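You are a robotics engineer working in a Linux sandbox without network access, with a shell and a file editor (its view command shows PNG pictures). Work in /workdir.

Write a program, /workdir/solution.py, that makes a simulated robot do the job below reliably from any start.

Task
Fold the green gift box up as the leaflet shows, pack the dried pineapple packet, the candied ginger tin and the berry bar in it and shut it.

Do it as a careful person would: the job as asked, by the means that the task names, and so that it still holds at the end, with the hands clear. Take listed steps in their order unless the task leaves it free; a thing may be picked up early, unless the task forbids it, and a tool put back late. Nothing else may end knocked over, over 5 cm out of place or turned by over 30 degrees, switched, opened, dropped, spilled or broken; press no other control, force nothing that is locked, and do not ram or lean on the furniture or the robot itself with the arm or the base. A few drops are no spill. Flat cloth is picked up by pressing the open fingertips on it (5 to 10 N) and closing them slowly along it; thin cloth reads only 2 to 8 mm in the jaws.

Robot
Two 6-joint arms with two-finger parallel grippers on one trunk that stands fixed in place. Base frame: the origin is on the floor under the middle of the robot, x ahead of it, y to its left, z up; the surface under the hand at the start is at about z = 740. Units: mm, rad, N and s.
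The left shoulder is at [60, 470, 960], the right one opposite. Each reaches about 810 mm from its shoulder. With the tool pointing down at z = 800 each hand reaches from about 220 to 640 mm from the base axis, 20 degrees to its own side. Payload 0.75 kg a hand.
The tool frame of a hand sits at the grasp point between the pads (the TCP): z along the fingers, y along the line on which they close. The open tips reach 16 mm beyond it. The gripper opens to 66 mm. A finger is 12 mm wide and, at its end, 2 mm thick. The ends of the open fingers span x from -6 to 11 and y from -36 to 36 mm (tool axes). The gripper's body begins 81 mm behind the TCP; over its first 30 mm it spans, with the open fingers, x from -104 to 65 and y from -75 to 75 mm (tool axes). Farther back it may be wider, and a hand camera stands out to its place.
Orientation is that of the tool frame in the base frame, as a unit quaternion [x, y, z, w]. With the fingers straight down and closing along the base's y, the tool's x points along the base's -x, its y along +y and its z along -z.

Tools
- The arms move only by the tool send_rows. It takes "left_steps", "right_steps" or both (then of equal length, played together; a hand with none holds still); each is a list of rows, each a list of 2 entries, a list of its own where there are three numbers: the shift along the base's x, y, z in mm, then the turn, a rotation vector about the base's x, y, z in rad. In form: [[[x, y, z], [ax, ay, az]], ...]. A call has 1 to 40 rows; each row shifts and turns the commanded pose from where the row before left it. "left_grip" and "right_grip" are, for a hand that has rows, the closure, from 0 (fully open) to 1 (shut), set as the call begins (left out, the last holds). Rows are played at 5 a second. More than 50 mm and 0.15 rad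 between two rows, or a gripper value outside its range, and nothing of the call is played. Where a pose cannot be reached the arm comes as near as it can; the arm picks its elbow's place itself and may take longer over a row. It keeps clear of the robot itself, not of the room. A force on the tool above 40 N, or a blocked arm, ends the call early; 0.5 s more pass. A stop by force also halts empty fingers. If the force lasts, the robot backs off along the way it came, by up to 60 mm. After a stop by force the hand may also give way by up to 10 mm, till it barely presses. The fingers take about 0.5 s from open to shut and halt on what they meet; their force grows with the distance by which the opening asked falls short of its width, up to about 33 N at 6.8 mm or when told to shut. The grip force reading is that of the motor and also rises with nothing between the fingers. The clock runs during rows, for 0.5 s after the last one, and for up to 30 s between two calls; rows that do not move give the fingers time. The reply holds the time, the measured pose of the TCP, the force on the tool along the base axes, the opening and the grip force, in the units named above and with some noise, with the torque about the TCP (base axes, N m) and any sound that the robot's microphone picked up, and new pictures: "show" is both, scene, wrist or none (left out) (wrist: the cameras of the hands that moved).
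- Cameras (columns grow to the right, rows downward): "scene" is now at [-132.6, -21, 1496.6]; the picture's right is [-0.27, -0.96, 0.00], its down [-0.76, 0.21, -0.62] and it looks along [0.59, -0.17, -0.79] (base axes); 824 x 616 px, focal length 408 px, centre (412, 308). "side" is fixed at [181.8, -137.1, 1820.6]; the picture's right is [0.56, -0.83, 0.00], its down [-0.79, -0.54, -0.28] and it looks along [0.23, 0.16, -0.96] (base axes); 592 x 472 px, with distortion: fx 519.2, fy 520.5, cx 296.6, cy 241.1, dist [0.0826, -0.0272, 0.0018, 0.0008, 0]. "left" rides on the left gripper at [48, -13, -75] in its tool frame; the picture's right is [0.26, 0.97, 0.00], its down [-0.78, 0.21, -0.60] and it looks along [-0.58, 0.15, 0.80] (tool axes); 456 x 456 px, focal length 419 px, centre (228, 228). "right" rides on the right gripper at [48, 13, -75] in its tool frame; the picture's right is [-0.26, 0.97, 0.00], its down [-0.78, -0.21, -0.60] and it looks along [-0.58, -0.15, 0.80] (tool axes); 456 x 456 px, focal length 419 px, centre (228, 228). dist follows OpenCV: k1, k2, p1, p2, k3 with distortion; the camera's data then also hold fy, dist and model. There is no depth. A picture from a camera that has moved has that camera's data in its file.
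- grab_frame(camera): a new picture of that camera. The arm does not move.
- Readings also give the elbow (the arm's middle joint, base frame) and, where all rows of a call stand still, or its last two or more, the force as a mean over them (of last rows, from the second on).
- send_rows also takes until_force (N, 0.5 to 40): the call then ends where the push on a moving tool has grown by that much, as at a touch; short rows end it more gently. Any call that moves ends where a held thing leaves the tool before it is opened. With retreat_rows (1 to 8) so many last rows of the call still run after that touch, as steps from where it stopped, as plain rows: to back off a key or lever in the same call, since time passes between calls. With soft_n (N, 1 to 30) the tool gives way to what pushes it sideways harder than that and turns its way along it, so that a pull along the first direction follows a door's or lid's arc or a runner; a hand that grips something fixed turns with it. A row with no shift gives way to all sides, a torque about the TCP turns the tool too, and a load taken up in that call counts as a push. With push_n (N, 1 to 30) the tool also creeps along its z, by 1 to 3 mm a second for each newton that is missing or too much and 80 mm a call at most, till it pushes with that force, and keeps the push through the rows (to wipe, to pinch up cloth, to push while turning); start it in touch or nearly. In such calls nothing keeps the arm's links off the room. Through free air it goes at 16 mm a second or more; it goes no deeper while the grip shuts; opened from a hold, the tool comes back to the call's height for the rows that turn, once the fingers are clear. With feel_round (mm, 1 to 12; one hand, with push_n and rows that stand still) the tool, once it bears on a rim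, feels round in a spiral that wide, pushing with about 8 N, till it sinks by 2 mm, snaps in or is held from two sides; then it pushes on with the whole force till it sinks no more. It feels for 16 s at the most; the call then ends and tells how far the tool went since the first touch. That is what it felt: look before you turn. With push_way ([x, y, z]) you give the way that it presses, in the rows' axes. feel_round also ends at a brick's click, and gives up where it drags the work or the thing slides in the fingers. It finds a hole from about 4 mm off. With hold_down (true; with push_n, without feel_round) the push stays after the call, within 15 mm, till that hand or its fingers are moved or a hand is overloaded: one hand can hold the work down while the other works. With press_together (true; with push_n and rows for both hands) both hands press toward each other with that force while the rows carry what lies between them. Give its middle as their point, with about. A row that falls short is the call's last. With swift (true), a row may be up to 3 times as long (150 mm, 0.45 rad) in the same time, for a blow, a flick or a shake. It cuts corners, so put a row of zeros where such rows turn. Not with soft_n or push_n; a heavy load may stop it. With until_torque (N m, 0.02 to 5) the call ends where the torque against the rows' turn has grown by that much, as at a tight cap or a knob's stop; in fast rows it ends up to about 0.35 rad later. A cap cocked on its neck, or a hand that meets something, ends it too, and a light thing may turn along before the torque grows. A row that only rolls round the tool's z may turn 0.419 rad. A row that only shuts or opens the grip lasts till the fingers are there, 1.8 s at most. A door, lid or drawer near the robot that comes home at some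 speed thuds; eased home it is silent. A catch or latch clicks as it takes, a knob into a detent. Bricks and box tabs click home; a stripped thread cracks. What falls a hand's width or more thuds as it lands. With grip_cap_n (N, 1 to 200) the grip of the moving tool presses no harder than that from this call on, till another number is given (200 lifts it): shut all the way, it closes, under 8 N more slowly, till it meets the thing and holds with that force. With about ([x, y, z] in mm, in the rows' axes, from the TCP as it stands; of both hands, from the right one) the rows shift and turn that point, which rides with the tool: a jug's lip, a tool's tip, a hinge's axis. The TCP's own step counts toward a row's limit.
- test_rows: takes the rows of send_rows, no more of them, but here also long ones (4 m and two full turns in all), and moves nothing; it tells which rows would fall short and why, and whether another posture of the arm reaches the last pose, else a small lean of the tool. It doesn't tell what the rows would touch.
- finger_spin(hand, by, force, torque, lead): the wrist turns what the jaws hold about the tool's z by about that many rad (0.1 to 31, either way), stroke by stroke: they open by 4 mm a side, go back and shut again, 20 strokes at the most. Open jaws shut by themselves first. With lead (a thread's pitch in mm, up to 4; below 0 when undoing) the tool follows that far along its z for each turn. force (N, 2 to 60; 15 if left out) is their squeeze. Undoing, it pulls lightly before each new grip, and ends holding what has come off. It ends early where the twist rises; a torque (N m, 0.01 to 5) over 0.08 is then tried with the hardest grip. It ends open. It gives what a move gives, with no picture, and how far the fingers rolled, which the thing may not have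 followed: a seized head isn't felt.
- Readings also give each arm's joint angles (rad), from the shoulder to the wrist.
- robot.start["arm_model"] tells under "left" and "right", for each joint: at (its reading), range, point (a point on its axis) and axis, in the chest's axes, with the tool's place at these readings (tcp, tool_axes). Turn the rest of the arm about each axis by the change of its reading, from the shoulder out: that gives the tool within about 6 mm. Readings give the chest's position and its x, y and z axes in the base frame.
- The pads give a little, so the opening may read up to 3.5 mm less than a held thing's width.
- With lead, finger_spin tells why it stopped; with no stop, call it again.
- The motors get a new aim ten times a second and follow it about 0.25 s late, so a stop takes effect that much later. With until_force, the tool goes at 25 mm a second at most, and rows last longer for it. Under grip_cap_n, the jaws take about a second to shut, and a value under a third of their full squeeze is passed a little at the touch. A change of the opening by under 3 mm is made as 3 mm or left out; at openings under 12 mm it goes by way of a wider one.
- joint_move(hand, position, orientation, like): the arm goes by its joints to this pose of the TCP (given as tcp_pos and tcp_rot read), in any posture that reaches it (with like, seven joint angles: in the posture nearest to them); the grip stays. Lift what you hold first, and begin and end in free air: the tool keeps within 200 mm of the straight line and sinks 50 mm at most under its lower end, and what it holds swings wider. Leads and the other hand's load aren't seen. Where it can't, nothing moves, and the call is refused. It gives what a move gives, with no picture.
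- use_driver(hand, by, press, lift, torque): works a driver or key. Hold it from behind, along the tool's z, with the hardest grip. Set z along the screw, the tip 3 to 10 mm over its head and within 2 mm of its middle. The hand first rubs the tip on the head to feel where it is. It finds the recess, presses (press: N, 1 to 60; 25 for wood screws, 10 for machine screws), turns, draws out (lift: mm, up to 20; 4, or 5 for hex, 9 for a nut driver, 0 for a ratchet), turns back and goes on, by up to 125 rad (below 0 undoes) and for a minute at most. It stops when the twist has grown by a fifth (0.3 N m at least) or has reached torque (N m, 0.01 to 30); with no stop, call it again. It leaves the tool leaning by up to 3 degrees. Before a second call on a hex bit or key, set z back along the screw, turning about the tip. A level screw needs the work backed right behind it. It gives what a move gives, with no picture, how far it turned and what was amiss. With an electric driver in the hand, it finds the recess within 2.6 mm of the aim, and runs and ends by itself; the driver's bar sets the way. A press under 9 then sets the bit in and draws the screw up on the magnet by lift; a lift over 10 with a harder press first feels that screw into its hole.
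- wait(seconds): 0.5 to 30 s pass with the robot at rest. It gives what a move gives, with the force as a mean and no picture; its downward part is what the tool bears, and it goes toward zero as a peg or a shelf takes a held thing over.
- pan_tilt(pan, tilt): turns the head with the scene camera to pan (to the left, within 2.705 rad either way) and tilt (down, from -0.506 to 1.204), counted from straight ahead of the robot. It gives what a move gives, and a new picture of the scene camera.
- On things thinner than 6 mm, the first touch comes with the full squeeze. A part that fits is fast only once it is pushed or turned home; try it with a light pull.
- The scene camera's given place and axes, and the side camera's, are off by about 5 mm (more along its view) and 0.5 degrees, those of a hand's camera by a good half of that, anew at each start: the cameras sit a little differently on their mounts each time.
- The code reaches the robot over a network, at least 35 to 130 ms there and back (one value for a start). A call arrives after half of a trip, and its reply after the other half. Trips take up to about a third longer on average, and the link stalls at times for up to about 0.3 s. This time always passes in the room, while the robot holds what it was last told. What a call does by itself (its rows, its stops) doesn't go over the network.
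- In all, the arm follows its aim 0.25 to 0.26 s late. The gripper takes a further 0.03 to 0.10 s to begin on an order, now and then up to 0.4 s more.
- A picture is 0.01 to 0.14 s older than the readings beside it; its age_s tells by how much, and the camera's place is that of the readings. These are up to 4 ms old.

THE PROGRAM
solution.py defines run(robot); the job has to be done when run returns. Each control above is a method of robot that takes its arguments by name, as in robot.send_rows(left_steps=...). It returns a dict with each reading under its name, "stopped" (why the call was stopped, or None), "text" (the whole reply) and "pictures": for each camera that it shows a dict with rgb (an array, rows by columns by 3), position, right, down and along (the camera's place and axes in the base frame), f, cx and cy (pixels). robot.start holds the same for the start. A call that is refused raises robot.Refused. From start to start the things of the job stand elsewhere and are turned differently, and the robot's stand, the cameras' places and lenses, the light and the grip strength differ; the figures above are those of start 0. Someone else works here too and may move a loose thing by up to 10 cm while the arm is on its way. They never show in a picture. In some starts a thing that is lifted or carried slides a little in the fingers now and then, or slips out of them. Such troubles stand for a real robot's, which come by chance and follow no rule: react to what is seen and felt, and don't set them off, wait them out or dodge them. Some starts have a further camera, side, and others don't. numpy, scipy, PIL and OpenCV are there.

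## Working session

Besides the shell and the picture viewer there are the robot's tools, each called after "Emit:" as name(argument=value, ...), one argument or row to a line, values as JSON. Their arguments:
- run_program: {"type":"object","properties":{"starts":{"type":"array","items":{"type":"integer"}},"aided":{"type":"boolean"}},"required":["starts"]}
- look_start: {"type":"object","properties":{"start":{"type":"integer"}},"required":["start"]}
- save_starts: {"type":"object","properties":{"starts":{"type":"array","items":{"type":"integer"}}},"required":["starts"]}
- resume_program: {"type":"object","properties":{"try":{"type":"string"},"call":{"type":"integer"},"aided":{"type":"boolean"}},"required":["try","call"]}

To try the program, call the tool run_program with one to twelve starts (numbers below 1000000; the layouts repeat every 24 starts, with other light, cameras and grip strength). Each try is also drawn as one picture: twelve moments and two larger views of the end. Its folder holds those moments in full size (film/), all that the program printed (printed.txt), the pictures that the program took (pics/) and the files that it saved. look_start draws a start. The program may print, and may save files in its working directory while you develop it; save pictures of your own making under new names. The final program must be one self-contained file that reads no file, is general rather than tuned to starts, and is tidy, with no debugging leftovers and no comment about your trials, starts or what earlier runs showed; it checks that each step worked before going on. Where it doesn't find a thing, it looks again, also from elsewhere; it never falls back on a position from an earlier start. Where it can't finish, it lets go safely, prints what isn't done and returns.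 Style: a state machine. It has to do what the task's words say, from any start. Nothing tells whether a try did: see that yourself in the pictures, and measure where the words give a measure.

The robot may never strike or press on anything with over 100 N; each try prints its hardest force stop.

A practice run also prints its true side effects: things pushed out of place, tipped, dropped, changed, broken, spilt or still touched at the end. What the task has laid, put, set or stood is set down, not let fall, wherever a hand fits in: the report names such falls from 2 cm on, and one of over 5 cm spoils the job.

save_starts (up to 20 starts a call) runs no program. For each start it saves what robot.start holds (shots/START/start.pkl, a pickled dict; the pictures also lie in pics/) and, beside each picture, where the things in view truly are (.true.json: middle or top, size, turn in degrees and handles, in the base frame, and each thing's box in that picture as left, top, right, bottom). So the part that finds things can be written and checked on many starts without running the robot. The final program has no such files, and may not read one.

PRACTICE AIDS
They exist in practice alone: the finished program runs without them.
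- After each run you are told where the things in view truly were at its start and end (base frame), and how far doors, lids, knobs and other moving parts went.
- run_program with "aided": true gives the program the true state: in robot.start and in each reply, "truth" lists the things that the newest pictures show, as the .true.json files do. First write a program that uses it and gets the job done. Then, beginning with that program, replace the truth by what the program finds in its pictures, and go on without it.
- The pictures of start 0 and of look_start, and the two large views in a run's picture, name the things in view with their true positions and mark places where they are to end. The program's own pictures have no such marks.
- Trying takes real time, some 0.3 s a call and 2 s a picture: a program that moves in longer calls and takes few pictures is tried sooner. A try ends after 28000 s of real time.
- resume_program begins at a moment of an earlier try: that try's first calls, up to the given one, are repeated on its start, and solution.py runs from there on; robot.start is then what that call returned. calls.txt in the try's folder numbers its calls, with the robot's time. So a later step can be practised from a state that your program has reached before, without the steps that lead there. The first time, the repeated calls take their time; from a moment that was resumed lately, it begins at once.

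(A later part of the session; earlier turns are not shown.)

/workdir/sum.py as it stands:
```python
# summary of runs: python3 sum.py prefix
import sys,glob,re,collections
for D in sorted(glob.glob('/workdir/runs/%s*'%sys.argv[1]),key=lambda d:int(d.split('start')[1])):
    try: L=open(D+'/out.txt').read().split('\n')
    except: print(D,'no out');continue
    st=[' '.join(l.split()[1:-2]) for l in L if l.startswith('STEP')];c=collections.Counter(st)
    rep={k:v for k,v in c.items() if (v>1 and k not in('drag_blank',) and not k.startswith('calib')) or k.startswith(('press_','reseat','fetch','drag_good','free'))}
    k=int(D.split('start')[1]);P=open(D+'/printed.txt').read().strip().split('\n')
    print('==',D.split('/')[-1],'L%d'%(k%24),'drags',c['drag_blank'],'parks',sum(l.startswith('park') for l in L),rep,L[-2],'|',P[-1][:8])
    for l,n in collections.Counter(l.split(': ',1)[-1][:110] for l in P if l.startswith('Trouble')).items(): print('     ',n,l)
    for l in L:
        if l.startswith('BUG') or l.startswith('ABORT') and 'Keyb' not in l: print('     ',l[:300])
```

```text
truly, at the start (base frame, mm): green gift box middle [427.0, -108.0, 741.0], turned -114.0 degrees; dried pineapple packet middle [397.0, 219.0, 753.0], turned -162.0 degrees; green gift box inside top [430.0, -109.0, 742.0], turned -114.0 degrees; candied ginger tin middle [598.0, 115.0, 753.0], turned -96.0 degrees; berry bar middle [522.0, 173.0, 750.0], turned -147.0 degrees; lamp post middle [531.0, 298.0, 835.0], turned -90.0 degrees; chard marker middle [365.0, 325.0, 775.0], turned -90.0 degrees; kale marker middle [415.0, 325.0, 775.0], turned -90.0 degrees; basil marker middle [465.0, 325.0, 775.0], turned -90.0 degrees; filler cap middle [280.0, 290.0, 749.0], turned -90.0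 degrees; lamp post middle [531.0, 352.0, 835.0], turned -90.0 degrees; green gift box right front ear middle [316.0, -174.0, 741.0], turned to -0.0 degrees (shut 90.0, open 0.0); green gift box front wall middle [358.0, -77.0, 741.0], turned to 0.0 degrees (shut 90.0, open 0.0); green gift box left front ear middle [401.0, 19.0, 741.0], turned to -0.0 degrees (shut 90.0, open 0.0); parts holder middle [450.0, 325.0, 758.0], turned -90.0 degrees; green gift box right outer wall middle [382.0, -209.0, 741.0], turned to -0.0 degrees (shut 90.0, open 0.0)
truly, at the end (base frame, mm): green gift box middle [363.0, 35.0, 741.0], turned -89.0 degrees; dried pineapple packet middle [363.0, 32.0, 755.0], turned 91.0 degrees; green gift box inside top [367.0, 35.0, 742.0], turned -89.0 degrees; candied ginger tin middle [365.0, -9.0, 755.0], turned 69.0 degrees; berry bar middle [363.0, 75.0, 752.0], turned -88.0 degrees; chard marker middle [365.0, 325.0, 775.0], turned -90.0 degrees; kale marker middle [415.0, 325.0, 775.0], turned -90.0 degrees; filler cap middle [280.0, 290.0, 749.0], turned -90.0 degrees; green gift box left wall top middle [362.0, 119.0, 791.0], turned to 92.2 degrees (shut 90.0, open 0.0); level float middle [275.0, 365.0, 781.0], turned -90.0 degrees; lamp post middle [531.0, 298.0, 835.0], turned -90.0 degrees; basil marker middle [465.0, 325.0, 775.0], turned -90.0 degrees; green gift box left front ear middle [332.0, 118.0, 765.0], turned to 89.4 degrees (shut 90.0, open 0.0); green gift box left outer wall middle [361.0, 121.0, 766.0], turned to 89.5 degrees (shut 90.0, open 0.0); green gift box left lid wing middle [361.0, 113.0, 771.0], turned to 88.8 degrees (shut 90.0, open 0.0); lamp post middle [531.0, 352.0, 835.0], turned -90.0 degrees
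truly, parts that move: green gift box right front ear turns from 90 (shut) to 0 (open) degrees: -0 at the start, -22.2 to 151.8 on the way, 89.4 at the end; green gift box front wall turns from 90 (shut) to 0 (open) degrees: 0 at the start, 0 to 150.7 on the way, 89.3 at the end; green gift box left front ear turns from 90 (shut) to 0 (open) degrees: -0 at the start, -22.2 to 152.1 on the way, 89.4 at the end; green gift box right outer wall turns from 90 (shut) to 0 (open) degrees: -0 at the start, -2.3 to 90.5 on the way, 89.5 at the end; green gift box right wall top turns from 90 (shut) to 0 (open) degrees: -0 at the start, -0.6 to 101.2 on the way, 96.4 at the end; green gift box right inner wall turns from 90 (shut) to 0 (open) degrees: -0 at the start, -0 to 94.2 on the way, 82.8 at the end; green gift box left inner wall turns from 90 (shut) to 0 (open) degrees: -0 at the start, -0 to 105.5 on the way, 86.9 at the end; green gift box left wall top turns from 90 (shut) to 0 (open) degrees: -0 at the start, -0.6 to 103.6 on the way, 92.2 at the end
Done: the box is folded, packed and shut
```

```bash
cd /workdir && python3 sum.py 091; grep -n -A60 'STEP pack dried\|STEP pack pine' runs/091_start94/out.txt | cut -c1-220 | head -90; cat src/32_things.py
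```

```text
== 091_start24 L0 drags 5 parks 2 {'scoop_wing': 2} END calls 725 real 1201 cpu 161 MB 253 | Done: th
== 091_start27 L3 drags 2 parks 0 {'scoop_wing': 2, 'pack berry bar': 3, 'fetch berry bar': 2, 'free_hands': 1} END calls 706 real 1139 cpu 160 MB 237 | Done: th
      1 the left hand finds no free way to [609. 281. 789.]
== 091_start49 L1 drags 3 parks 5 {'free_hands': 2, 'scoop_wing': 2, 'pack berry bar': 2, 'fetch berry bar': 1} END calls 789 real 1277 cpu 184 MB 237 | Done: th
      1 a move fell short: stopped in row 5 (left hand): the held thing left the tool; the commanded pose is now the m
== 091_start50 L2 drags 2 parks 0 {'scoop_wing': 2} END calls 659 real 1112 cpu 149 MB 234 | Done: th
== 091_start54 L6 drags 6 parks 3 {} END calls 751 real 1216 cpu 163 MB 237 | Done: th
== 091_start55 L7 drags 2 parks 0 {'scoop_wing': 2} END calls 662 real 1104 cpu 151 MB 234 | Done: th
== 091_start63 L15 drags 2 parks 2 {'scoop_wing': 2, 'pack berry bar': 2, 'fetch berry bar': 1} END calls 713 real 1206 cpu 165 MB 260 | Done: th
== 091_start64 L16 drags 3 parks 4 {'free_hands': 3, 'fetch pineapple packet': 1, 'pack pineapple packet': 2} END calls 778 real 1224 cpu 173 MB 289 | Done: th
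      1 a move fell short: stopped in row 5 (left hand): the held thing left the tool; the commanded pose is now the m
== 091_start68 L20 drags 1 parks 0 {'scoop_wing': 2, 'pack berry bar': 2, 'fetch berry bar': 1} END calls 667 real 1117 cpu 151 MB 237 | Done: th
== 091_start76 L4 drags 7 parks 0 {'scoop_wing': 2} END calls 723 real 1220 cpu 159 MB 233 | Done: th
== 091_start77 L5 drags 2 parks 0 {'scoop_wing': 2, 'pack berry bar': 2, 'fetch berry bar': 1} END calls 687 real 1191 cpu 161 MB 238 | Done: th
== 091_start94 L22 drags 4 parks 1 {'scoop_wing': 2, 'shift_by_wall fill': 3, 'pack ginger tin': 8, 'free_hands': 7, 'fetch ginger tin': 1} END calls 647 real 1069 cpu 160 MB 250 | Trouble 
      1 a move fell short: stopped in row 5 (left hand): the held thing left the tool; the commanded pose is now the m
      1 the ginger tin is not where it was
      1 the ginger tin is not in the jaws
116:STEP pack pineapple packet call 469
117-  good pineapple packet [359.9 314.1] 272 true [359.57 315.31 753.    92.     0.  ]
118-  before pick pineapple packet left 0.7 [-0.8  0.   0. ] [ 0.  0. 16.] [-0.21  0.   -0.98]
119-  in hand pineapple packet 0.7 [ 0.43  1.64 -0.09] 35.4
120-  agreement [1.   1.   0.95]
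121-LOOK [400.   8.] -150 F=90 B=88 Lid=-78 lFE=90 lBE=90 lO=88 lT=90 lI=90 rFE=90 rBE=90 rW=53 rO=89 rT=90 rI=90 
122-  packed pineapple packet 0.81 [ 3.41 -1.  ] 2
123-STEP pack ginger tin call 491
124-  good ginger tin [529.6 113.8] 0 true [529.57 113.31 753.   -97.     0.  ]
125-  before pick ginger tin left 0.77 [-1.2 -0.8  0. ] [ 0.  0. 15.] [ 0.  0. -1.]
126-   TEXT 498 stopped in row 5 (left hand): the held thing left the tool; the commanded pose is now the measured one
127-FAILED a move fell short: stopped in row 5 (left hand): the held thing left the tool; the commanded pose is now the measured one ['pack', 'put_in', 'pick', 'stroke', 'play', 'play', 'send']
128-STEP free_hands call 500
129-  agreement [1.   1.   0.96]
130-LOOK [400.   8.] -150 F=91 B=87 Lid=-78 lFE=90 lBE=90 lO=88 lT=90 lI=90 rFE=90 rBE=90 rW=52 rO=89 rT=90 rI=90  pin:[  3.  -1. 755.  30.   0.]
131-  good ginger tin [414.7 435.9] 0 true [ 529.57  114.31  762.   -123.     86.  ]
132-STEP pack ginger tin call 518
133-  good ginger tin [414.7 570.9] 0 true [ 529.57  114.31  762.   -123.     86.  ]
134-STEP fetch ginger tin call 520
135-fetch ginger tin [414.7 570.9   0. ] [372.   120.     1.05]
136-  before pick ginger tin left 0.34 [ -8.8 -13.6   0. ] [ 0.  0. 13.] [-0.67  0.   -0.74]
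137-FAILED the ginger tin is not where it was ['fetch', 'pick']
138-FAILED the ginger tin is not where it was ['pack', 'wrapped', 'fetch', 'pick']
139-STEP free_hands call 528
140-  agreement [1.   1.   0.97]
141-LOOK [400.   8.] -150 F=92 B=87 Lid=-78 lFE=90 lBE=90 lO=88 lT=90 lI=90 rFE=90 rBE=90 rW=52 rO=89 rT=90 rI=90  pin:[  4.  -1. 755.  30.   0.]
142-  good ginger tin [414.7 571.7] 0 true [ 529.57  114.31  762.   -123.     86.  ]
143-STEP pack ginger tin call 537
144-  good ginger tin [414.7 571.7] 0 true [ 529.57  114.31  762.   -123.     86.  ]
145-  before pick ginger tin left 0.67 [5.2 0.8 0. ] [ 0.  0. 15.] [ 0.41  0.   -0.91]
146-FAILED the ginger tin is not in the jaws ['pack', 'put_in', 'pick', 'check_held']
147-STEP free_hands call 543
148-  agreement [1.   1.   0.97]
149-LOOK [400.   8.] -150 F=91 B=87 Lid=-78 lFE=90 lBE=90 lO=88 lT=90 lI=90 rFE=90 rBE=90 rW=52 rO=89 rT=90 rI=90  pin:[  4.  -2. 755.  30.   0.]
150-  good ginger tin [414.57 570.91] 0 true [ 529.57  114.31  762.   -123.     86.  ]
151-STEP shift_by_wall fill call 554
152-  take right 5.6
153-  agreement [1.   1.   0.96]
154-LOOK [401.   8.] -150 F=92 B=87 Lid=-78 lFE=90 lBE=90 lO=88 lT=90 lI=90 rFE=90 rBE=90 rW=52 rO=89 rT=90 rI=90  pin:[  3.  -2. 755.  29.   0.]
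155-STEP pack ginger tin call 574
156-  good ginger tin [414.57 571.71] 0 true [ 529.57  114.31  762.   -123.     86.  ]
157-  before pick ginger tin left 0.67 [5.2 0.8 0. ] [ 0.  0. 15.] [ 0.41  0.   -0.91]
158-FAILED the ginger tin is not in the jaws ['pack', 'put_in', 'pick', 'check_held']
159-STEP free_hands call 580
160-  agreement [1.   1.   0.95]
161-LOOK [401.   8.] -150 F=91 B=87 Lid=-78 lFE=90 lBE=90 lO=88 lT=90 lI=90 rFE=90 rBE=90 rW=52 rO=89 rT=90 rI=90  pin:[  3.  -2. 755.  29.   0.]
162-  good ginger tin [414.83 571.28] 0 true [ 529.57  114.31  762.   -123.     86.  ]
163-STEP pack ginger tin call 591
164-  good ginger tin [414.83 571.28] 0 true [ 529.57  114.31  762.   -123.     86.  ]
165-  before pick ginger tin left 0.38 [-2.4 24.8  0. ] [ 0.  0. 15.] [-0.57  0.   -0.82]
166-FAILED the ginger tin is not where it was ['pack', 'put_in', 'pick']
167-STEP free_hands call 595
168-  agreement [1.   1.   0.95]
169-LOOK [401.   8.] -150 F=91 B=87 Lid=-78 lFE=90 lBE=90 lO=88 lT=90 lI=90 rFE=90 rBE=90 rW=52 rO=89 rT=90 rI=90  pin:[  3.  -2. 755.  29.   0.]
170-  good ginger tin [414.83 571.28] 0 true [ 529.57  114.31  762.   -123.     86.  ]
171-STEP pack ginger tin call 604
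172-  good ginger tin [414.83 571.28] 0 true [ 529.57  114.31  762.   -123.     86.  ]
173-  before pick ginger tin left 0.38 [-3.2 24.8  0. ] [ 0.  0. 15.] [-0.57  0.   -0.82]
174-FAILED the ginger tin is not where it was ['pack', 'put_in', 'pick']
175-STEP free_hands call 607
176-  agreement [1.   1.   0.95]


# ---------------------------------------------------------------- the goods and the bench

def rectangle(width, low, high):
    return np.array([(width / 2, low), (width / 2, high), (-width / 2, high), (-width / 2, low)])


def circle(diameter):
    return diameter / 2 * np.array([rz(a)[:2, 0] for a in np.arange(24) * np.pi / 12])


PACKET, TIN, BAR = "pineapple packet", "ginger tin", "berry bar"
SIZE = {PACKET: vec(36, 74, 26), TIN: vec(44, 44, 26), BAR: vec(30, 76, 20)}
SHAPE = {PACKET: rectangle(36, -37, 37), TIN: circle(44), BAR: rectangle(30, -38, 38)}
SIDE_COLOUR = {PACKET: (130, 100, 15), TIN: (110, 78, 48), BAR: (120, 28, 28)}
TOP_PATCHES = {
    PACKET: [(SHAPE[PACKET], (205, 170, 35)), (rectangle(36, 17, 37), (60, 130, 70))],
    TIN: [(SHAPE[TIN], (200, 190, 180)), (circle(38), (200, 70, 35)), (circle(22), (205, 110, 75))],
    BAR: [(SHAPE[BAR], (215, 200, 170)), (rectangle(28, -30, 30), (175, 40, 50)), (rectangle(8, -26, 26), (195, 115, 110))]}


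def hues(rgb):
    """Colour features that light of another strength or cast only shifts."""
    level = np.log(np.float32(rgb) + 20)
    return np.stack([level[..., 0] - level[..., 1], level[..., 1] - level[..., 2], 0.7 * level[..., 1]], -1)


def draw_good(name, yaw, foot, ground, glare, scale, half):
    """One of the goods as a map of its top's level shows it; foot is where its bottom then seems to be."""
    drawing = np.full((4 * half + 2, 4 * half + 2, 3), ground, np.uint8)
    layers = [(SHAPE[name], vec(*SIDE_COLOUR[name]), foot * depth) for depth in (1, 0.66, 0.33)]
    layers += [(shape, colour + glare * (235 - vec(*colour)), (0, 0)) for shape, colour in TOP_PATCHES[name]]
    for shape, colour, shift in layers:
        corners = to_table(shape, np.r_[shift, yaw]) * 2 / scale + 2 * half + 0.5
        cv2.fillPoly(drawing, [np.int32(np.round(corners * 16))],
                     (colour * (ground.max() / 160) ** 0.7).tolist(), cv2.LINE_AA, 4)
    return cv2.GaussianBlur(cv2.resize(drawing, (2 * half + 1,) * 2, interpolation=cv2.INTER_AREA), (0, 0), 0.8)


def match_good(view, name, middle, radius, scale, yaws, base, border=None):
    """Best score and place (x, y, yaw) of one of the goods, lying flat within the radius of the middle.

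    With a border, only so much of its surroundings counts."""
    height = SIZE[name][2]
    half, reach = int((SIZE[name][1] / 2 + 10) / scale), int((radius + SIZE[name][1] / 2 + 10) / scale)
    top = view.from_above(view.image, middle - reach * scale, (2 * reach + 1,) * 2, scale, base + height)
    seen = (top.max(2) > 60) | (np.ptp(top, axis=2) > 20)
    best = 0.0, np.r_[middle, 0]
    if seen.mean() < 0.05:
        return best
    ground = np.median(top[seen], axis=0)
    top[~seen] = ground
    noise = np.random.default_rng(0).normal(0, 0.04, top.shape).astype(np.float32)
    features, foot = hues(top) + noise, (view.at[:2] - middle) * height / (view.at[2] - base)
    grid = np.dstack(np.meshgrid(*[np.arange(-half, half + 1) * scale] * 2))
    for yaw in [0.0] if name == TIN else yaws:
        mask = border and np.uint8(outside(SHAPE[name], to_local(grid, vec(0, 0, yaw))) < border)
        for glare in (0, 0.35):
            drawing = hues(draw_good(name, yaw, foot, ground, glare, scale, half))
            _, score, _, where = cv2.minMaxLoc(cv2.matchTemplate(features, drawing, cv2.TM_CCOEFF_NORMED, mask=mask))
            if score > best[0]:
                best = score, np.r_[middle + (np.array(where) + half - reach) * scale, yaw]
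    return best


def find_good(view, name, middle, radius, base=TABLE):
    """Search for one of the goods, first coarsely, then finely. Gives the score and the place."""
    _, place = match_good(view, name, np.array(middle[:2], float), radius, 2.5, np.arange(0, 360, 15) * DEG, base)
    _, place = match_good(view, name, place[:2], 20, 2.0, np.arange(0, 360, 10) * DEG, base)
    return match_good(view, name, place[:2], 5, 0.8, place[2] + np.arange(-9, 10, 1.5) * DEG, base)


def find_again(view, name, place, radius, base=TABLE):
    """Search for one of the goods near a place, turned much as it is there, and maybe close beside other things."""
    _, place = match_good(view, name, place[:2], radius, 2.0, place[2] + np.arange(-20, 21, 10) * DEG, base)
    return match_good(view, name, place[:2], 5, 0.8, place[2] + np.arange(-9, 10, 1.5) * DEG, base, 6)


def good_surface(name, place, base=TABLE):
    outline = to_table(along_polygon(SHAPE[name], 5)[0], place)
    rings = [(outline, z) for z in np.linspace(0, SIZE[name][2], 4)] + [((outline + place[:2]) / 2, SIZE[name][2])]
    return np.vstack([np.column_stack([ring, np.full(len(ring), base + z)]) for ring, z in rings])


# The wooden parts holder with its steel posts, which mirror the table: blocks counted from its purple marker.
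HOLDER_BLOCKS = np.array([[(-115, -50, 0), (85, 50, 24)], [(45, -50, 0), (85, 50, 36)], [(-102, -12, 0), (2, 12, 58)],
                          [(59, -34, 0), (73, -20, 180)], [(59, 20, 0), (73, 34, 180)]], float)


class Bench:
    """The heights of what stands on the table, carved out of views of the bare wood and of the flat blank."""

    CELL, CORNER, CELLS = 6.0, vec(170, -660), (100, 205)
    LEVELS = np.arange(4, 90, 8.0)

    def __init__(self, scene, blank, goods):
        self.blank, self.goods = blank, dict(goods)  # the places in which they were first found
        self.cells = np.dstack(np.meshgrid(*(self.CORNER[k] + self.CELL * np.arange(self.CELLS[k]) for k in (0, 1))))
        profile = np.log(np.median(self.mapped(scene, scene.image[..., 0], 0)[40:180], axis=0) + 10)
        self.near_edge = self.cells[0, 1 + np.argmax(profile[2:40] - profile[:38]), 0]
        self.solid = np.array([self.cells[..., 0] > self.near_edge + 2 * self.CELL] * len(self.LEVELS))
        self.red = self.shades = 0  # how much of the float's red, and of the markers' colours, was seen in each place
        self.add(scene)
        self.update()

    def mapped(self, view, image, z):
        return view.from_above(image, self.CORNER, self.CELLS, self.CELL, TABLE + z)

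    def add(self, view):
        """Take in what another view shows; it counts from the next update on."""
        bare = view.bare_mask(self.blank)
        for level, z in zip(self.solid, self.LEVELS):
            level &= self.mapped(view, bare, z) < 128
        steep = np.linalg.norm(self.cells - view.at[:2], axis=2) < 1.3 * (view.at[2] - TABLE)
        self.red += steep * self.mapped(view, np.float32(view.greenness < -0.36), 12)
        red, green, blue = np.moveaxis(view.image / (view.image.sum(2, keepdims=True) + 30), 2, 0)
        shades = np.dstack([np.minimum(red, blue) - green - 0.01, green - red, np.minimum(green - 2.2 * blue, green - 0.7 * red)])
        self.shades += (view.from_above(shades.clip(0, 0.06), self.CORNER, 3 * np.array(self.CELLS), 2, TABLE + 46)
                        * np.kron(steep, np.ones((3, 3), bool))[..., None])

    def update(self):
        """Work out the heights. The red float's stem is too thin to be carved, so all of the float counts as tall."""
        x, y = np.moveaxis(self.cells, 2, 0)
        from_goods = np.min([x + 999] + [outside(SHAPE[name], to_local(self.cells, place))
                                         for name, place in self.goods.items()], axis=0)
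        solid = self.solid & (from_goods > 14)
        solid[3:] &= np.cumprod(solid[3:], axis=0) > 0
        height = cv2.morphologyEx((solid * (self.LEVELS[:, None, None] + 6)).max(0), cv2.MORPH_OPEN, np.ones((3, 3)))
        red = cv2.dilate(np.uint8(self.red > 1.5), np.ones((3, 3))) > 0
        height[(height > 0) & (from_goods > 36) & red] = self.LEVELS[-1] + 6
        holder = self.find_holder()
        for low, high in HOLDER_BLOCKS if holder is not None else []:
            local = to_local(self.cells, holder)
            inside = ((local > low[:2] - 3) & (local < high[:2] + 3)).all(2)
            height[inside] = np.maximum(height[inside], high[2])
        self.free = self.CELL * (cv2.distanceTransform(np.uint8(height == 0), cv2.DIST_L2, 5) - 0.5)
        lowest = cv2.erode(height, np.ones((3, 3)))
        sparse = np.indices(x.shape).sum(0) % 2 == 0
        self.points = np.vstack([
            np.column_stack([x[shown], y[shown], TABLE + np.minimum(z, height[shown])])
            for z in np.arange(10, 210, 12) for shown in [(height > z - 12) & (height > 0) & (lowest <= z) & sparse]])

    def find_holder(self):
        """Place of the holder's purple marker, with x pointing away from its green and yellow ones; or None."""
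        purple, green, yellow = np.moveaxis(cv2.GaussianBlur(self.shades, (0, 0), 3), 2, 0)
        v, u = np.unravel_index(np.argsort(purple, axis=None)[-1500:], purple.shape)
        spots, yaws = np.column_stack([u, v])[:, None], np.arange(0, 360, 2) * DEG
        back = -np.column_stack([np.cos(yaws), np.sin(yaws)])
        row = sample(purple, spots) ** 2 * sample(green, spots + 25 * back).clip(0, 0.12) * sample(yellow, spots + 50 * back)
        spot, yaw = np.unravel_index(np.argmax(row), row.shape)
        return np.r_[self.CORNER + 2 * spots[spot, 0], yaws[yaw]] if row.max() ** 0.25 > 0.006 else None

    def room(self, points):
        """How far points of the table's top lie from the nearest thing on it."""
        return sample(self.free, (np.asarray(points)[..., :2] - self.CORNER) / self.CELL)
```

```bash
cd /workdir && for f in $(grep -l 'held thing left' runs/0[6-9]*/out.txt); do echo "== $f"; grep -B3 -A9 'TEXT.*held thing left' $f | grep -v 'agreement\|LOOK\|STEP free\|FAILED\|blank' | cut -c1-170; done | head -120
```

```text
== runs/061_start12/out.txt
  gap 25.6 r [74.   0.3 23.9] is [75.6 -2.2 21.8] F [ 1. -1.  2.] n 234 B=81 F=88 lBE=90 lFE=89 rBE=89 rFE=90 rI=75 rO=88 rT=77 ~370,-25,741/-89/0
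  gap 16.6 r [77.5  0.2 23.3] is [78.7 -2.  20.5] F [ 1. -1.  1.] n 235 B=81 F=88 lBE=90 lFE=89 rBE=89 rFE=89 rI=87 rO=89 rT=77 ~371,-25,741/-89/0
  gap 12.0 r [80.5  0.1 23.5] is [81.4 -2.2 20.4] F [-4.  3. -2.] n 236 B=82 F=88 lBE=89 lFE=89 rBE=89 rFE=89 rI=94 rO=89 rT=77 ~371,-26,741/-89/0
   TEXT 237 stopped in row 3 (right hand): the held thing left the tool; the commanded pose is now the measured one
   TEXT 238 stopped in row 1 (right hand): the held thing left the tool; the commanded pose is now the measured one
  gap 6.4 r [82.5  0.1 23.6] is [81.7  1.5 27.5] F [-1.  0. -3.] n 239 B=88 F=88 lBE=90 lFE=89 rBE=90 rFE=90 rI=108 rO=90 rT=73 ~373,-24,747/-89/6
  back wall l [-83.   22.7  29.8] is [-85.9  27.2  29.9] F [1. 3. 5.] n 240 B=92 F=87 lBE=90 lFE=89 lO=2 rBE=90 rFE=90 rI=108 rO=90 rT=72 ~374,-25,745/-88/2
grip 6.6 11.7 r [82.5  0.1 23.6] is [82.1  3.5 28.4] F [-1.  1.  0.] n 241 B=92 F=87 lBE=89 lFE=89 lO=2 rBE=90 rFE=90 rI=108 rO=90 rT=72 ~375,-26,745/-88/2
slide 6.2 r [83.   0.1 12.6] is [85.1 -3.6 15.3] F [ 1. -1. 16.] n 242 B=91 F=87 lBE=89 lFE=89 rBE=90 rFE=89 rI=94 rO=90 rT=87 ~369,-28,741/-89/0
open r [83.   0.1 12.6] is [84.9 -3.7 15.4] F [ 1.  0. -0.] n 243 B=91 F=87 lBE=89 lFE=89 rBE=89 rFE=89 rI=95 rO=90 rT=84 ~369,-28,741/-89/0
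CHEAT [374.77 -17.79] -89 F=87 B=91 Lid=-84 lFE=89 lBE=89 rFE=89 rBE=89 rW=63 rO=90 rT=84 rI=95
   TEXT 255 heard: click
press r [82.   0.  52.3] is [84.4 -1.3 50.9] F [-2.  4. 16.] n 255 B=91 F=88 Lid=-84 lBE=89 lFE=89 rI=87 rT=92 rW=63 ~369,-28,743/-89/2
CHEAT [374.77 -17.79] -89 F=88 B=91 Lid=-84 lFE=89 lBE=89 rFE=89 rBE=89 rW=63 rO=90 rT=92 rI=87
--
KEEP leftover call 285
  gap 25.6 l [-74.   -0.   22.7] is [-77.8  -2.2  19.1] F [-1. -1.  2.] n 289 B=91 F=91 Lid=-84 lBE=90 lFE=90 lI=51 lO=90 lT=101 rI=88 rT=92 ~371,-25,741/-89/0
  gap 18.4 l [-77.5  -0.3  21.6] is [-81.   -3.2  18.8] F [-3. -1.  3.] n 290 B=91 F=91 Lid=-84 lBE=90 lFE=90 lI=61 lO=90 lT=101 rI=88 rT=92 ~371,-25,741/-88/0
   TEXT 291 stopped in row 3 (left hand): the held thing left the tool; the commanded pose is now the measured one
  gap 11.6 l [-80.5  -0.2  21.3] is [-81.4  -1.3  22.3] F [ 1. -1. -1.] n 292 B=91 F=91 Lid=-84 lBE=90 lFE=89 lI=96 lO=89 lT=77 rI=88 rT=92 ~375,-27,743/-87/1
  gap 8.8 l [-82.5  -0.1  22.1] is [-81.4   0.1  29.5] F [ 4.  1. -1.] n 293 B=91 F=91 Lid=-84 lBE=90 lFE=90 lI=97 lO=90 lT=82 rI=88 rT=92 ~377,-29,741/-87/0
  gap 8.8 l [-82.5  -0.   22.8] is [-82.2   0.2  30.8] F [ 4.  1. -2.] n 294 B=91 F=91 Lid=-84 lBE=89 lFE=90 lI=97 lO=90 lT=82 rI=88 rT=92 ~377,-29,741/-87/0
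grip 6.0 13.5 l [-82.5  -0.   22.8] is [-82.3   0.4  31.3] F [3. 2. 0.] n 295 B=90 F=91 Lid=-84 lBE=90 lFE=90 lI=97 lO=90 lT=84 rI=88 rT=92 ~376,-28,742/-87/0
   TEXT 296 heard: click
slide 6.0 l [-83.   -0.   12.8] is [-82.7   0.2  27.5] F [-2. -0. 21.] n 296 B=90 F=91 Lid=-84 lBE=90 lFE=90 lI=84 lO=90 lT=96 rI=88 rT=92 ~376,-28,742/-87/1
open l [-83.   -0.   12.8] is [-91.3  -8.9   5.8] F [1. 1. 1.] n 297 B=90 F=91 Lid=-84 lBE=89 lFE=90 lI=84 lO=90 lT=95 rI=88 rT=92 ~376,-27,741/-87/0
CHEAT [379.77 -12.79] -87 F=91 B=90 Lid=-84 lFE=89 lBE=89 lO=90 lT=95 lI=84 rFE=89 rBE=89 rW=63 rO=90 rT=92 rI=88
press l [-82.    0.   52.3] is [-84.7  -3.2  51.2] F [ 2.  3. 20.] n 307 B=90 F=91 Lid=-84 lO=90 lT=95 rI=88 rO=90 rT=92 rW=63 ~374,-23,742/-87/1
== runs/063_start12/out.txt
  wing [-45.  90.  25.] r [ 76.5  72.1 116.5] is [ 82.8  81.6 115.5] F [-5.  6. -4.] n 351 B=90 F=90 Lid=-70 lI=84 lO=90 lT=97 rI=89 rT=90 rW=83 ~353,-28,749/-93/6
  wing [ 0. 90. 70.] r [ 76.5  19.8 112.9] is [ 93.  45. 120.] F [-1.  9.  0.] n 354 B=92 F=90 Lid=-56 lO=90 lT=97 rI=89 rO=90 rT=90 rW=84 ~342,-31,747/-97/4
  wing [ 0. 90. 90.] r [ 76.5  19.8 112.9] is [ 91.4  41.5 116.1] F [6. 1. 0.] n 355 B=92 F=90 Lid=-55 lO=90 lT=97 rI=89 rO=90 rT=90 rW=86 ~341,-29,745/-97/3
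   TEXT 358 stopped in row 9 (right hand): the held thing left the tool; the commanded pose is now the measured one
FAIL Stopped('a move fell short: stopped in row 9 (right hand): the held thing left the tool; the commanded pose is now the measured one') [('exp', 1075), ('wing_path', 1
== runs/076_start12/out.txt
STEP fold_side left call 428
  take right 5.6
   TEXT 450 stopped in row 3 (left hand): the held thing left the tool; the commanded pose is now the measured one
   TEXT 455 heard: click
STEP shift_by_wall fill call 464
  take right 5.6
STEP pack pineapple packet call 482
  good pineapple packet [280.5 252.8] 352 true [276.63 251.73 753.   171.     0.  ]
   TEXT 493 stopped in row 5 (left hand): the held thing left the tool; the commanded pose is now the measured one
STEP pack pineapple packet call 502
  good pineapple packet [276.8 253.7] 352 true [272.63 251.73 753.   172.     0.  ]
STEP pack ginger tin call 534
  good ginger tin [470.8 259.5] 0 true [466.63 260.73 753.     5.     0.  ]
STEP pack berry bar call 567
  good berry bar [574.2 268.2] 303 true [570.63 269.73 750.   122.     0.  ]
   TEXT 581 stopped in row 5 (left hand): the held thing left the tool; the commanded pose is now the measured one
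STEP pack berry bar call 590
  good berry bar [576.3 266.1] 122 true [572.63 268.73 750.   123.     0.  ]
STEP shift_by_wall lid call 619
  take right 5.6
== runs/076_start9/out.txt
STEP crease_front call 149
  take right 0.8
   TEXT 162 stopped in row 10 (right hand): the held thing left the tool; the commanded pose is now the measured one
STEP crease_front call 176
  take right 0.8
STEP raise_back call 203
  take right 0.8
== runs/078_start5/out.txt
STEP fold_side left call 392
  take right 5.5
   TEXT 414 stopped in row 3 (left hand): the held thing left the tool; the commanded pose is now the measured one
   TEXT 420 heard: click
STEP shift_by_wall fill call 430
  take right 5.5
STEP pack pineapple packet call 453
  good pineapple packet [536.7 232. ] 60 true [ 532.8   234.03  753.   -118.      0.  ]
STEP pack ginger tin call 485
== runs/079_start0/out.txt
STEP fold_side right call 396
  pinch left left back ear (np.float64(34.365261066291744), (-108, 96, (0.12, -1), 16, -1))
  take left 0.8
   TEXT 409 stopped in row 2 (right hand): the held thing left the tool; the commanded pose is now the measured one
STEP shift_by_front call 443
  pinch right front (40, (35, -101, (0, 1), 16, 1))
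  take right 1.3
STEP fold_side right call 458
  pinch left left back ear (40, (-108, 96, (0.12, -1), 16, -1))
  take left 0.8
   TEXT 469 stopped in row 3 (right hand): the held thing left the tool; the commanded pose is now the measured one
STEP fold_side right call 502
  pinch left left back ear (40, (-108, 96, (0.12, -1), 16, -1))
  take left 0.8
   TEXT 514 stopped in row 3 (right hand): the held thing left the tool; the commanded pose is now the measured one
STEP fold_side right call 547
  pinch left left back ear (40, (-108, 96, (0.12, -1), 16, -1))
  take left 0.8
   TEXT 560 stopped in row 3 (right hand): the held thing left the tool; the commanded pose is now the measured one
   TEXT 566 stopped in row 3 (right hand): the held thing left the tool; the commanded pose is now the measured one
   TEXT 578 heard: thud
STEP shift_by_front call 581
  pinch right front (40, (35, -101, (-0.25, 1), 16, 1))
  take right 0.8
STEP fold_side right call 596
--
STEP fold_side right call 682
  pinch left left back ear (40, (-108, 96, (0.12, -1), 16, -1))
  take left 0.8
   TEXT 694 stopped in row 3 (right hand): the held thing left the tool; the commanded pose is now the measured one
STEP fold_side right call 728
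  pinch left left back ear (40, (-108, 96, (0.12, -1), 16, -1))
  take left 0.8
   TEXT 741 stopped in row 2 (right hand): the held thing left the tool; the commanded pose is now the measured one
STEP fold_side right call 773
  pinch left left back ear (40, (-108, 96, (0.12, -1), 16, -1))
  take left 0.8
STEP shift_by_front call 814
  pinch right front (40, (35, -101, (0, 1), 16, 1))
  take right 1.3
STEP fold_side right call 828
  pinch left left back ear (40, (-108, 96, (0.12, -1), 16, -1))
  take left 0.8
   TEXT 841 stopped in row 2 (right hand): the held thing left the tool; the commanded pose is now the measured one
STEP fold_side right call 874
```

```bash
cd /workdir && ls runs/091_start94/pics | awk -F_ '$1>=488 && $1<=530' | grep png | tr '\n' ' '; sed -n '490,502p' runs/091_start94/calls.txt | cut -c1-200; grep -E '^(49[0-9]|50[0-3]) ' runs/091_start94/detail.txt | cut -c1-200
```

```text
499_scene.png 500_left.png 501_right.png 502_left.png 504_left.png 509_scene.png 510_left.png 519_scene.png 520_left.png 521_right.png 522_left.png 524_left.png 527_left.png 490 1269.9 s send_rows
491 1275.8 s send_rows
492 1283.2 s send_rows
493 1292.2 s send_rows
494 1294.4 s send_rows
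495 1294.5 s grab_frame
496 1296.1 s send_rows
497 1299.5 s send_rows
498 1301.2 s send_rows
499 1302.0 s joint_move
500 1302.8 s joint_move
501 1304.2 s send_rows
502 1305.8 s send_rows
490 ['view_from_above', 'view_from', 'travel'] l [ -3.6 -12.8 212.2] is [ -3.5 -13.3 212.5] gap 66.0 F [-1. -3.  0.] ~389,4,741/-150/0 F=91 B=89 Lid=-80 lFE=89 lT=89 lI=90 rFE=89 rW=52 rO=89 rT=91 rI=
491 ['see_packed', 'park', 'travel'] l [ -55.  -265.9  260.1] is [ -54.7 -267.9  259.8] gap 66.0 F [-1.  2.  1.] ~389,4,741/-150/0 F=91 Lid=-80 lFE=89 rBE=89 rW=52 rT=91
492 ['view_from_above', 'view_from', 'travel'] l [-165.2  -38.3  212.2] is [-166.5  -39.   212.6] gap 66.0 F [ 1. -4.  0.] ~389,4,741/-150/0 lFE=89 lBE=89 lO=89 lT=89 lI=90
493 ['pick', 'reach', 'travel'] l [-165.1  -27.1   55. ] is [-178.7  -27.8   80. ] gap 62.0 F [ 1. -3. -0.] ~389,4,741/-150/0 lFE=89 lBE=89 lO=89 lT=89 lI=90
494 ['pick', 'reach', 'travel'] l [-165.1  -27.1   55. ] is [-165.   -27.7   55.4] gap 62.0 F [ 2. -6.  0.] ~389,4,741/-150/0 lFE=89 lBE=89 lO=89 lT=89 lI=90
496 ['pack', 'put_in', 'pick'] l [-165.1  -27.1   15. ] is [-164.8  -27.7   14.1] gap 62.0 F [0. 1. 1.] ~389,4,741/-150/0 lFE=89 lBE=89 lO=89 lT=89 lI=90
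497 ['put_in', 'pick', 'grip'] l [-165.1  -27.1   15. ] is [-164.9  -28.6    9.3] gap 43.2 F [-2.  4.  4.] ~389,4,741/-150/0 lFE=89 lBE=89 lO=89 lT=89 lI=90
498 ['pack', 'put_in', 'pick'] l [-165.1  -27.1   55. ] is [-164.8  -27.3   56.3] gap 36.6 F [ 0.  2. -1.] ~389,4,741/-150/0 lFE=89 lBE=89 lO=89 lT=89 lI=90
501 ['free_hands', 'put_back', 'slide'] l [-165.4  -26.   108.3] is [-166.1  -25.1  108.7] gap 0.0 F [-1.  4. -2.] ~389,4,741/-150/0 lFE=89 lBE=89 lO=89 lT=89 lI=90
502 ['put_back', 'let_go', 'grip'] l [-165.4  -26.   108.3] is [-166.8  -23.9  113.5] gap 21.0 F [ 0. -0. -2.] ~389,4,741/-150/0 lFE=89 lBE=89 lO=89 lT=89 lI=90
503 ['_run_code', 'free_hands', 'leave'] l [-165.4  -26.   108.3] is [-166.9  -23.8  114. ] gap 21.0 F [-1.  0. -2.] ~389,4,741/-150/0 lFE=89 lBE=89 lO=89 lT=89 lI=90
```

```bash
cd /workdir && for f in $(grep -l 'held thing left' runs/08[5-9]*/out.txt runs/09*/out.txt); do echo "== $f"; grep -B2 -A7 'TEXT.*held thing left' $f | grep  'good\|TEXT\|before pick\|in hand' | cut -c1-130; done | head -70; grep -h 'in hand' runs/089*/out.txt runs/09*/out.txt | awk '{print}' | python3 -c "
import sys,re
for l in sys.stdin:
    v=[float(x) for x in re.findall(r'-?\d+\.?\d*',l)]
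    if max(map(abs,v[1:4]))>3.5 or v[0]<0.55: print(l.rstrip())
"
```

```text
== runs/085_start0/out.txt
   TEXT 731 stopped in row 4 (left hand): the held thing left the tool; the commanded pose is now the measured one
== runs/089_start25/out.txt
   TEXT 456 stopped in row 3 (left hand): the held thing left the tool; the commanded pose is now the measured one
   TEXT 462 heard: click
== runs/089_start26/out.txt
   TEXT 322 stopped in row 3 (right hand): the held thing left the tool; the commanded pose is now the measured one
   TEXT 326 heard: click
   TEXT 376 stopped in row 3 (left hand): the held thing left the tool; the commanded pose is now the measured one
   TEXT 379 heard: click
== runs/089_start28/out.txt
   TEXT 390 stopped in row 3 (right hand): the held thing left the tool; the commanded pose is now the measured one
   TEXT 396 heard: click
   TEXT 444 stopped in row 3 (left hand): the held thing left the tool; the commanded pose is now the measured one
   TEXT 451 heard: click
== runs/089_start29/out.txt
   TEXT 327 stopped in row 3 (right hand): the held thing left the tool; the commanded pose is now the measured one
   TEXT 333 heard: click
   TEXT 379 stopped in row 3 (left hand): the held thing left the tool; the commanded pose is now the measured one
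   TEXT 385 stopped in row 3 (left hand): the held thing left the tool; the commanded pose is now the measured one
   TEXT 390 heard: click
== runs/089_start30/out.txt
  good ginger tin [527.5  20.8] 0 true [ 526.66   20.04  753.   -109.      0.  ]
   TEXT 65 stopped in row 8 (left hand): the held thing left the tool; the commanded pose is now the measured one
  good ginger tin [512.13  52.66] 0 true [511.66  52.04 753.   -96.     0.  ]
  good berry bar [259.7  47.5] 47 true [ 260.64   48.07  750.   -133.      0.  ]
  in hand berry bar 0.4 [-17.51  -4.67   3.62]
   TEXT 459 stopped in row 2 (right hand): the held thing left the tool; the commanded pose is now the measured one
   TEXT 465 heard: click
   TEXT 512 stopped in row 3 (left hand): the held thing left the tool; the commanded pose is now the measured one
   TEXT 519 heard: click
== runs/089_start31/out.txt
   TEXT 353 stopped in row 3 (right hand): the held thing left the tool; the commanded pose is now the measured one
   TEXT 364 heard: click
   TEXT 413 stopped in row 3 (left hand): the held thing left the tool; the commanded pose is now the measured one
   TEXT 417 heard: click
== runs/089_start32/out.txt
   TEXT 380 stopped in row 2 (right hand): the held thing left the tool; the commanded pose is now the measured one
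   TEXT 386 heard: click
   TEXT 435 stopped in row 3 (left hand): the held thing left the tool; the commanded pose is now the measured one
   TEXT 441 heard: click
  good pineapple packet [558.7  95. ] 84 true [557.97  95.75 753.   -95.     0.  ]
   TEXT 475 stopped in row 5 (left hand): the held thing left the tool; the commanded pose is now the measured one
  good pineapple packet [554.54  96.02] 83 true [553.97  95.75 753.   -97.     0.  ]
  good pineapple packet [554.54  96.02] 83 true [553.97  95.75 753.   -97.     0.  ]
== runs/089_start34/out.txt
   TEXT 382 stopped in row 2 (right hand): the held thing left the tool; the commanded pose is now the measured one
   TEXT 388 heard: click
   TEXT 438 stopped in row 3 (left hand): the held thing left the tool; the commanded pose is now the measured one
   TEXT 445 heard: click
== runs/089_start35/out.txt
   TEXT 362 stopped in row 3 (right hand): the held thing left the tool; the commanded pose is now the measured one
   TEXT 367 heard: click
   TEXT 417 stopped in row 3 (left hand): the held thing left the tool; the commanded pose is now the measured one
   TEXT 424 heard: click
== runs/089_start38/out.txt
   TEXT 403 stopped in row 3 (right hand): the held thing left the tool; the commanded pose is now the measured one
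   TEXT 409 heard: click
   TEXT 456 stopped in row 3 (left hand): the held thing left the tool; the commanded pose is now the measured one
   TEXT 459 heard: click
== runs/089_start46/out.txt
   TEXT 361 stopped in row 3 (right hand): the held thing left the tool; the commanded pose is now the measured one
   TEXT 367 heard: click
   TEXT 415 stopped in row 3 (left hand): the held thing left the tool; the commanded pose is now the measured one
   TEXT 422 heard: click
== runs/090_start36/out.txt
   TEXT 352 stopped in row 3 (right hand): the held thing left the tool; the commanded pose is now the measured one
   TEXT 358 heard: click
   TEXT 407 stopped in row 3 (left hand): the held thing left the tool; the commanded pose is now the measured one
   TEXT 414 heard: click
  in hand pineapple packet 0.67 [-23.57   1.33   0.01]
  in hand pineapple packet 0.5 [-6.34  5.91 -0.04]
  in hand pineapple packet 0.7 [-25.19   2.02  -0.06]
  in hand pineapple packet 0.7 [-24.52   2.05  -0.08]
  in hand pineapple packet 0.69 [-24.75   2.57   6.54]
  in hand berry bar 0.4 [-17.51  -4.67   3.62]
  in hand ginger tin 0.39 [ 1.31 -0.11  0.58]
  in hand pineapple packet 0.6 [ 4.5   1.2  -0.01]
  in hand pineapple packet 0.32 [21.57  2.57 -0.07]
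  in hand pineapple packet 0.49 [-3.44 -0.81  2.41]
  in hand ginger tin 0.65 [4.75 1.38 0.02]
  in hand ginger tin 0.52 [-0.95 -0.59 -0.42]
  in hand pineapple packet 0.67 [-3.66  1.61 -0.01]
  in hand ginger tin 0.49 [-1.95 -0.26 -0.87]
  in hand berry bar 0.75 [-7.73  3.32  1.59]
  in hand berry bar 0.73 [-5.19  2.02 -0.01] 29.8
  in hand berry bar 0.72 [-3.98  0.95 -0.83] 29.6
  in hand ginger tin 0.72 [-3.88  0.27 -1.71] 43.8
  in hand ginger tin 0.71 [-4.02  1.39  0.  ] 43.4
  in hand berry bar 0.47 [ 0.03 -2.28 -0.48] 31.1
  in hand berry bar 0.71 [-5.16 -0.65 -0.06] 29.7
  in hand berry bar 0.42 [-8.28 -2.49 -3.36] 30.7
  in hand berry bar 0.73 [-4.    2.25  0.81] 29.8
```

```bash
cd /workdir && cat mont.py | head -20; python3 - <<'E'
import cv2,numpy as np
D='runs/091_start94/pics/'
ims=[cv2.imread(D+n) for n in ('502_left.png','504_left.png','510_left.png','522_left.png')]
sc=cv2.imread(D+'509_scene.png')
import glob
print([f.split('/')[-1] for f in sorted(glob.glob(D+'4[7-9]*png'))])
top=np.hstack(ims[:2]);bot=np.hstack(ims[2:])
cv2.imwrite('v/a.png',np.hstack([np.vstack([top,bot]),cv2.copyMakeBorder(sc,0,912-616,0,0,0)]))
E
```

```text
import sys,pickle,numpy as np,cv2,json
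ids=[int(a) for a in sys.argv[2:]]
ims=[]
for i in ids:
    d=pickle.load(open(f'shots/{i}/start.pkl','rb'))
    im=d['pictures']['scene']['rgb'][:,:,::-1].copy()
    cv2.putText(im,str(i),(10,40),0,1.2,(0,0,255),2)
    ims.append(im)
rows=[np.hstack(ims[i:i+2]) for i in range(0,len(ims),2)]
cv2.imwrite(sys.argv[1],np.vstack(rows))
['481_scene.png', '482_left.png', '483_right.png', '485_scene.png', '499_scene.png']
```

View /workdir/v/a.png

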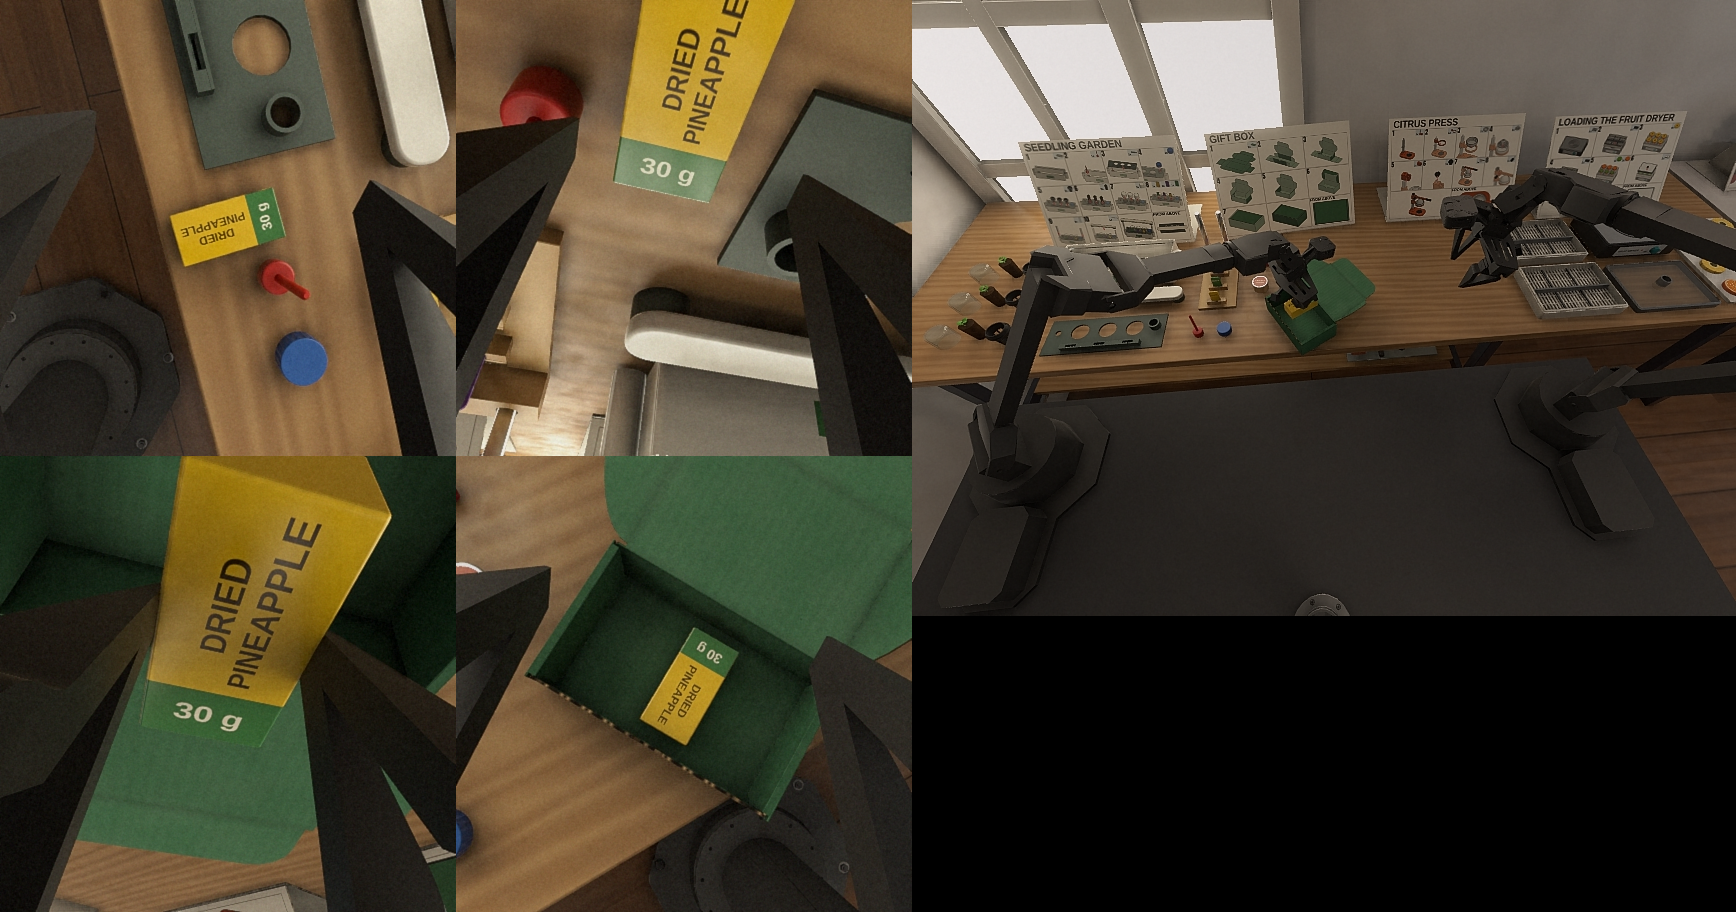

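```bash
cd /workdir && ls runs/091_start94/pics | awk -F_ '$1>=524 && $1<=600' | grep png | tr '\n' ' '; python3 - <<'E'
import cv2,numpy as np,glob
D='runs/091_start94/pics/'
F=[f for f in sorted(glob.glob(D+'*_left.png')) if 524<=int(f.split('/')[-1][:3])][:12]
ims=[]
for f in F:
    im=cv2.imread(f);cv2.putText(im,f.split('/')[-1][:3],(10,30),0,1,(255,255,0),2);ims.append(im)
cv2.imwrite('v/a.png',np.vstack([np.hstack(ims[k:k+4]) for k in (0,4,8)]))
E
```

```text
524_left.png 527_left.png 539_scene.png 540_left.png 541_right.png 542_left.png 544_scene.png 545_left.png 546_left.png 547_left.png 548_left.png 549_left.png 551_left.png 552_left.png 553_left.png 554_left.png 555_left.png 560_left.png 565_scene.png 566_left.png 567_right.png 568_left.png 570_left.png 573_left.png 582_scene.png 583_left.png 584_right.png 585_left.png 588_scene.png 
```

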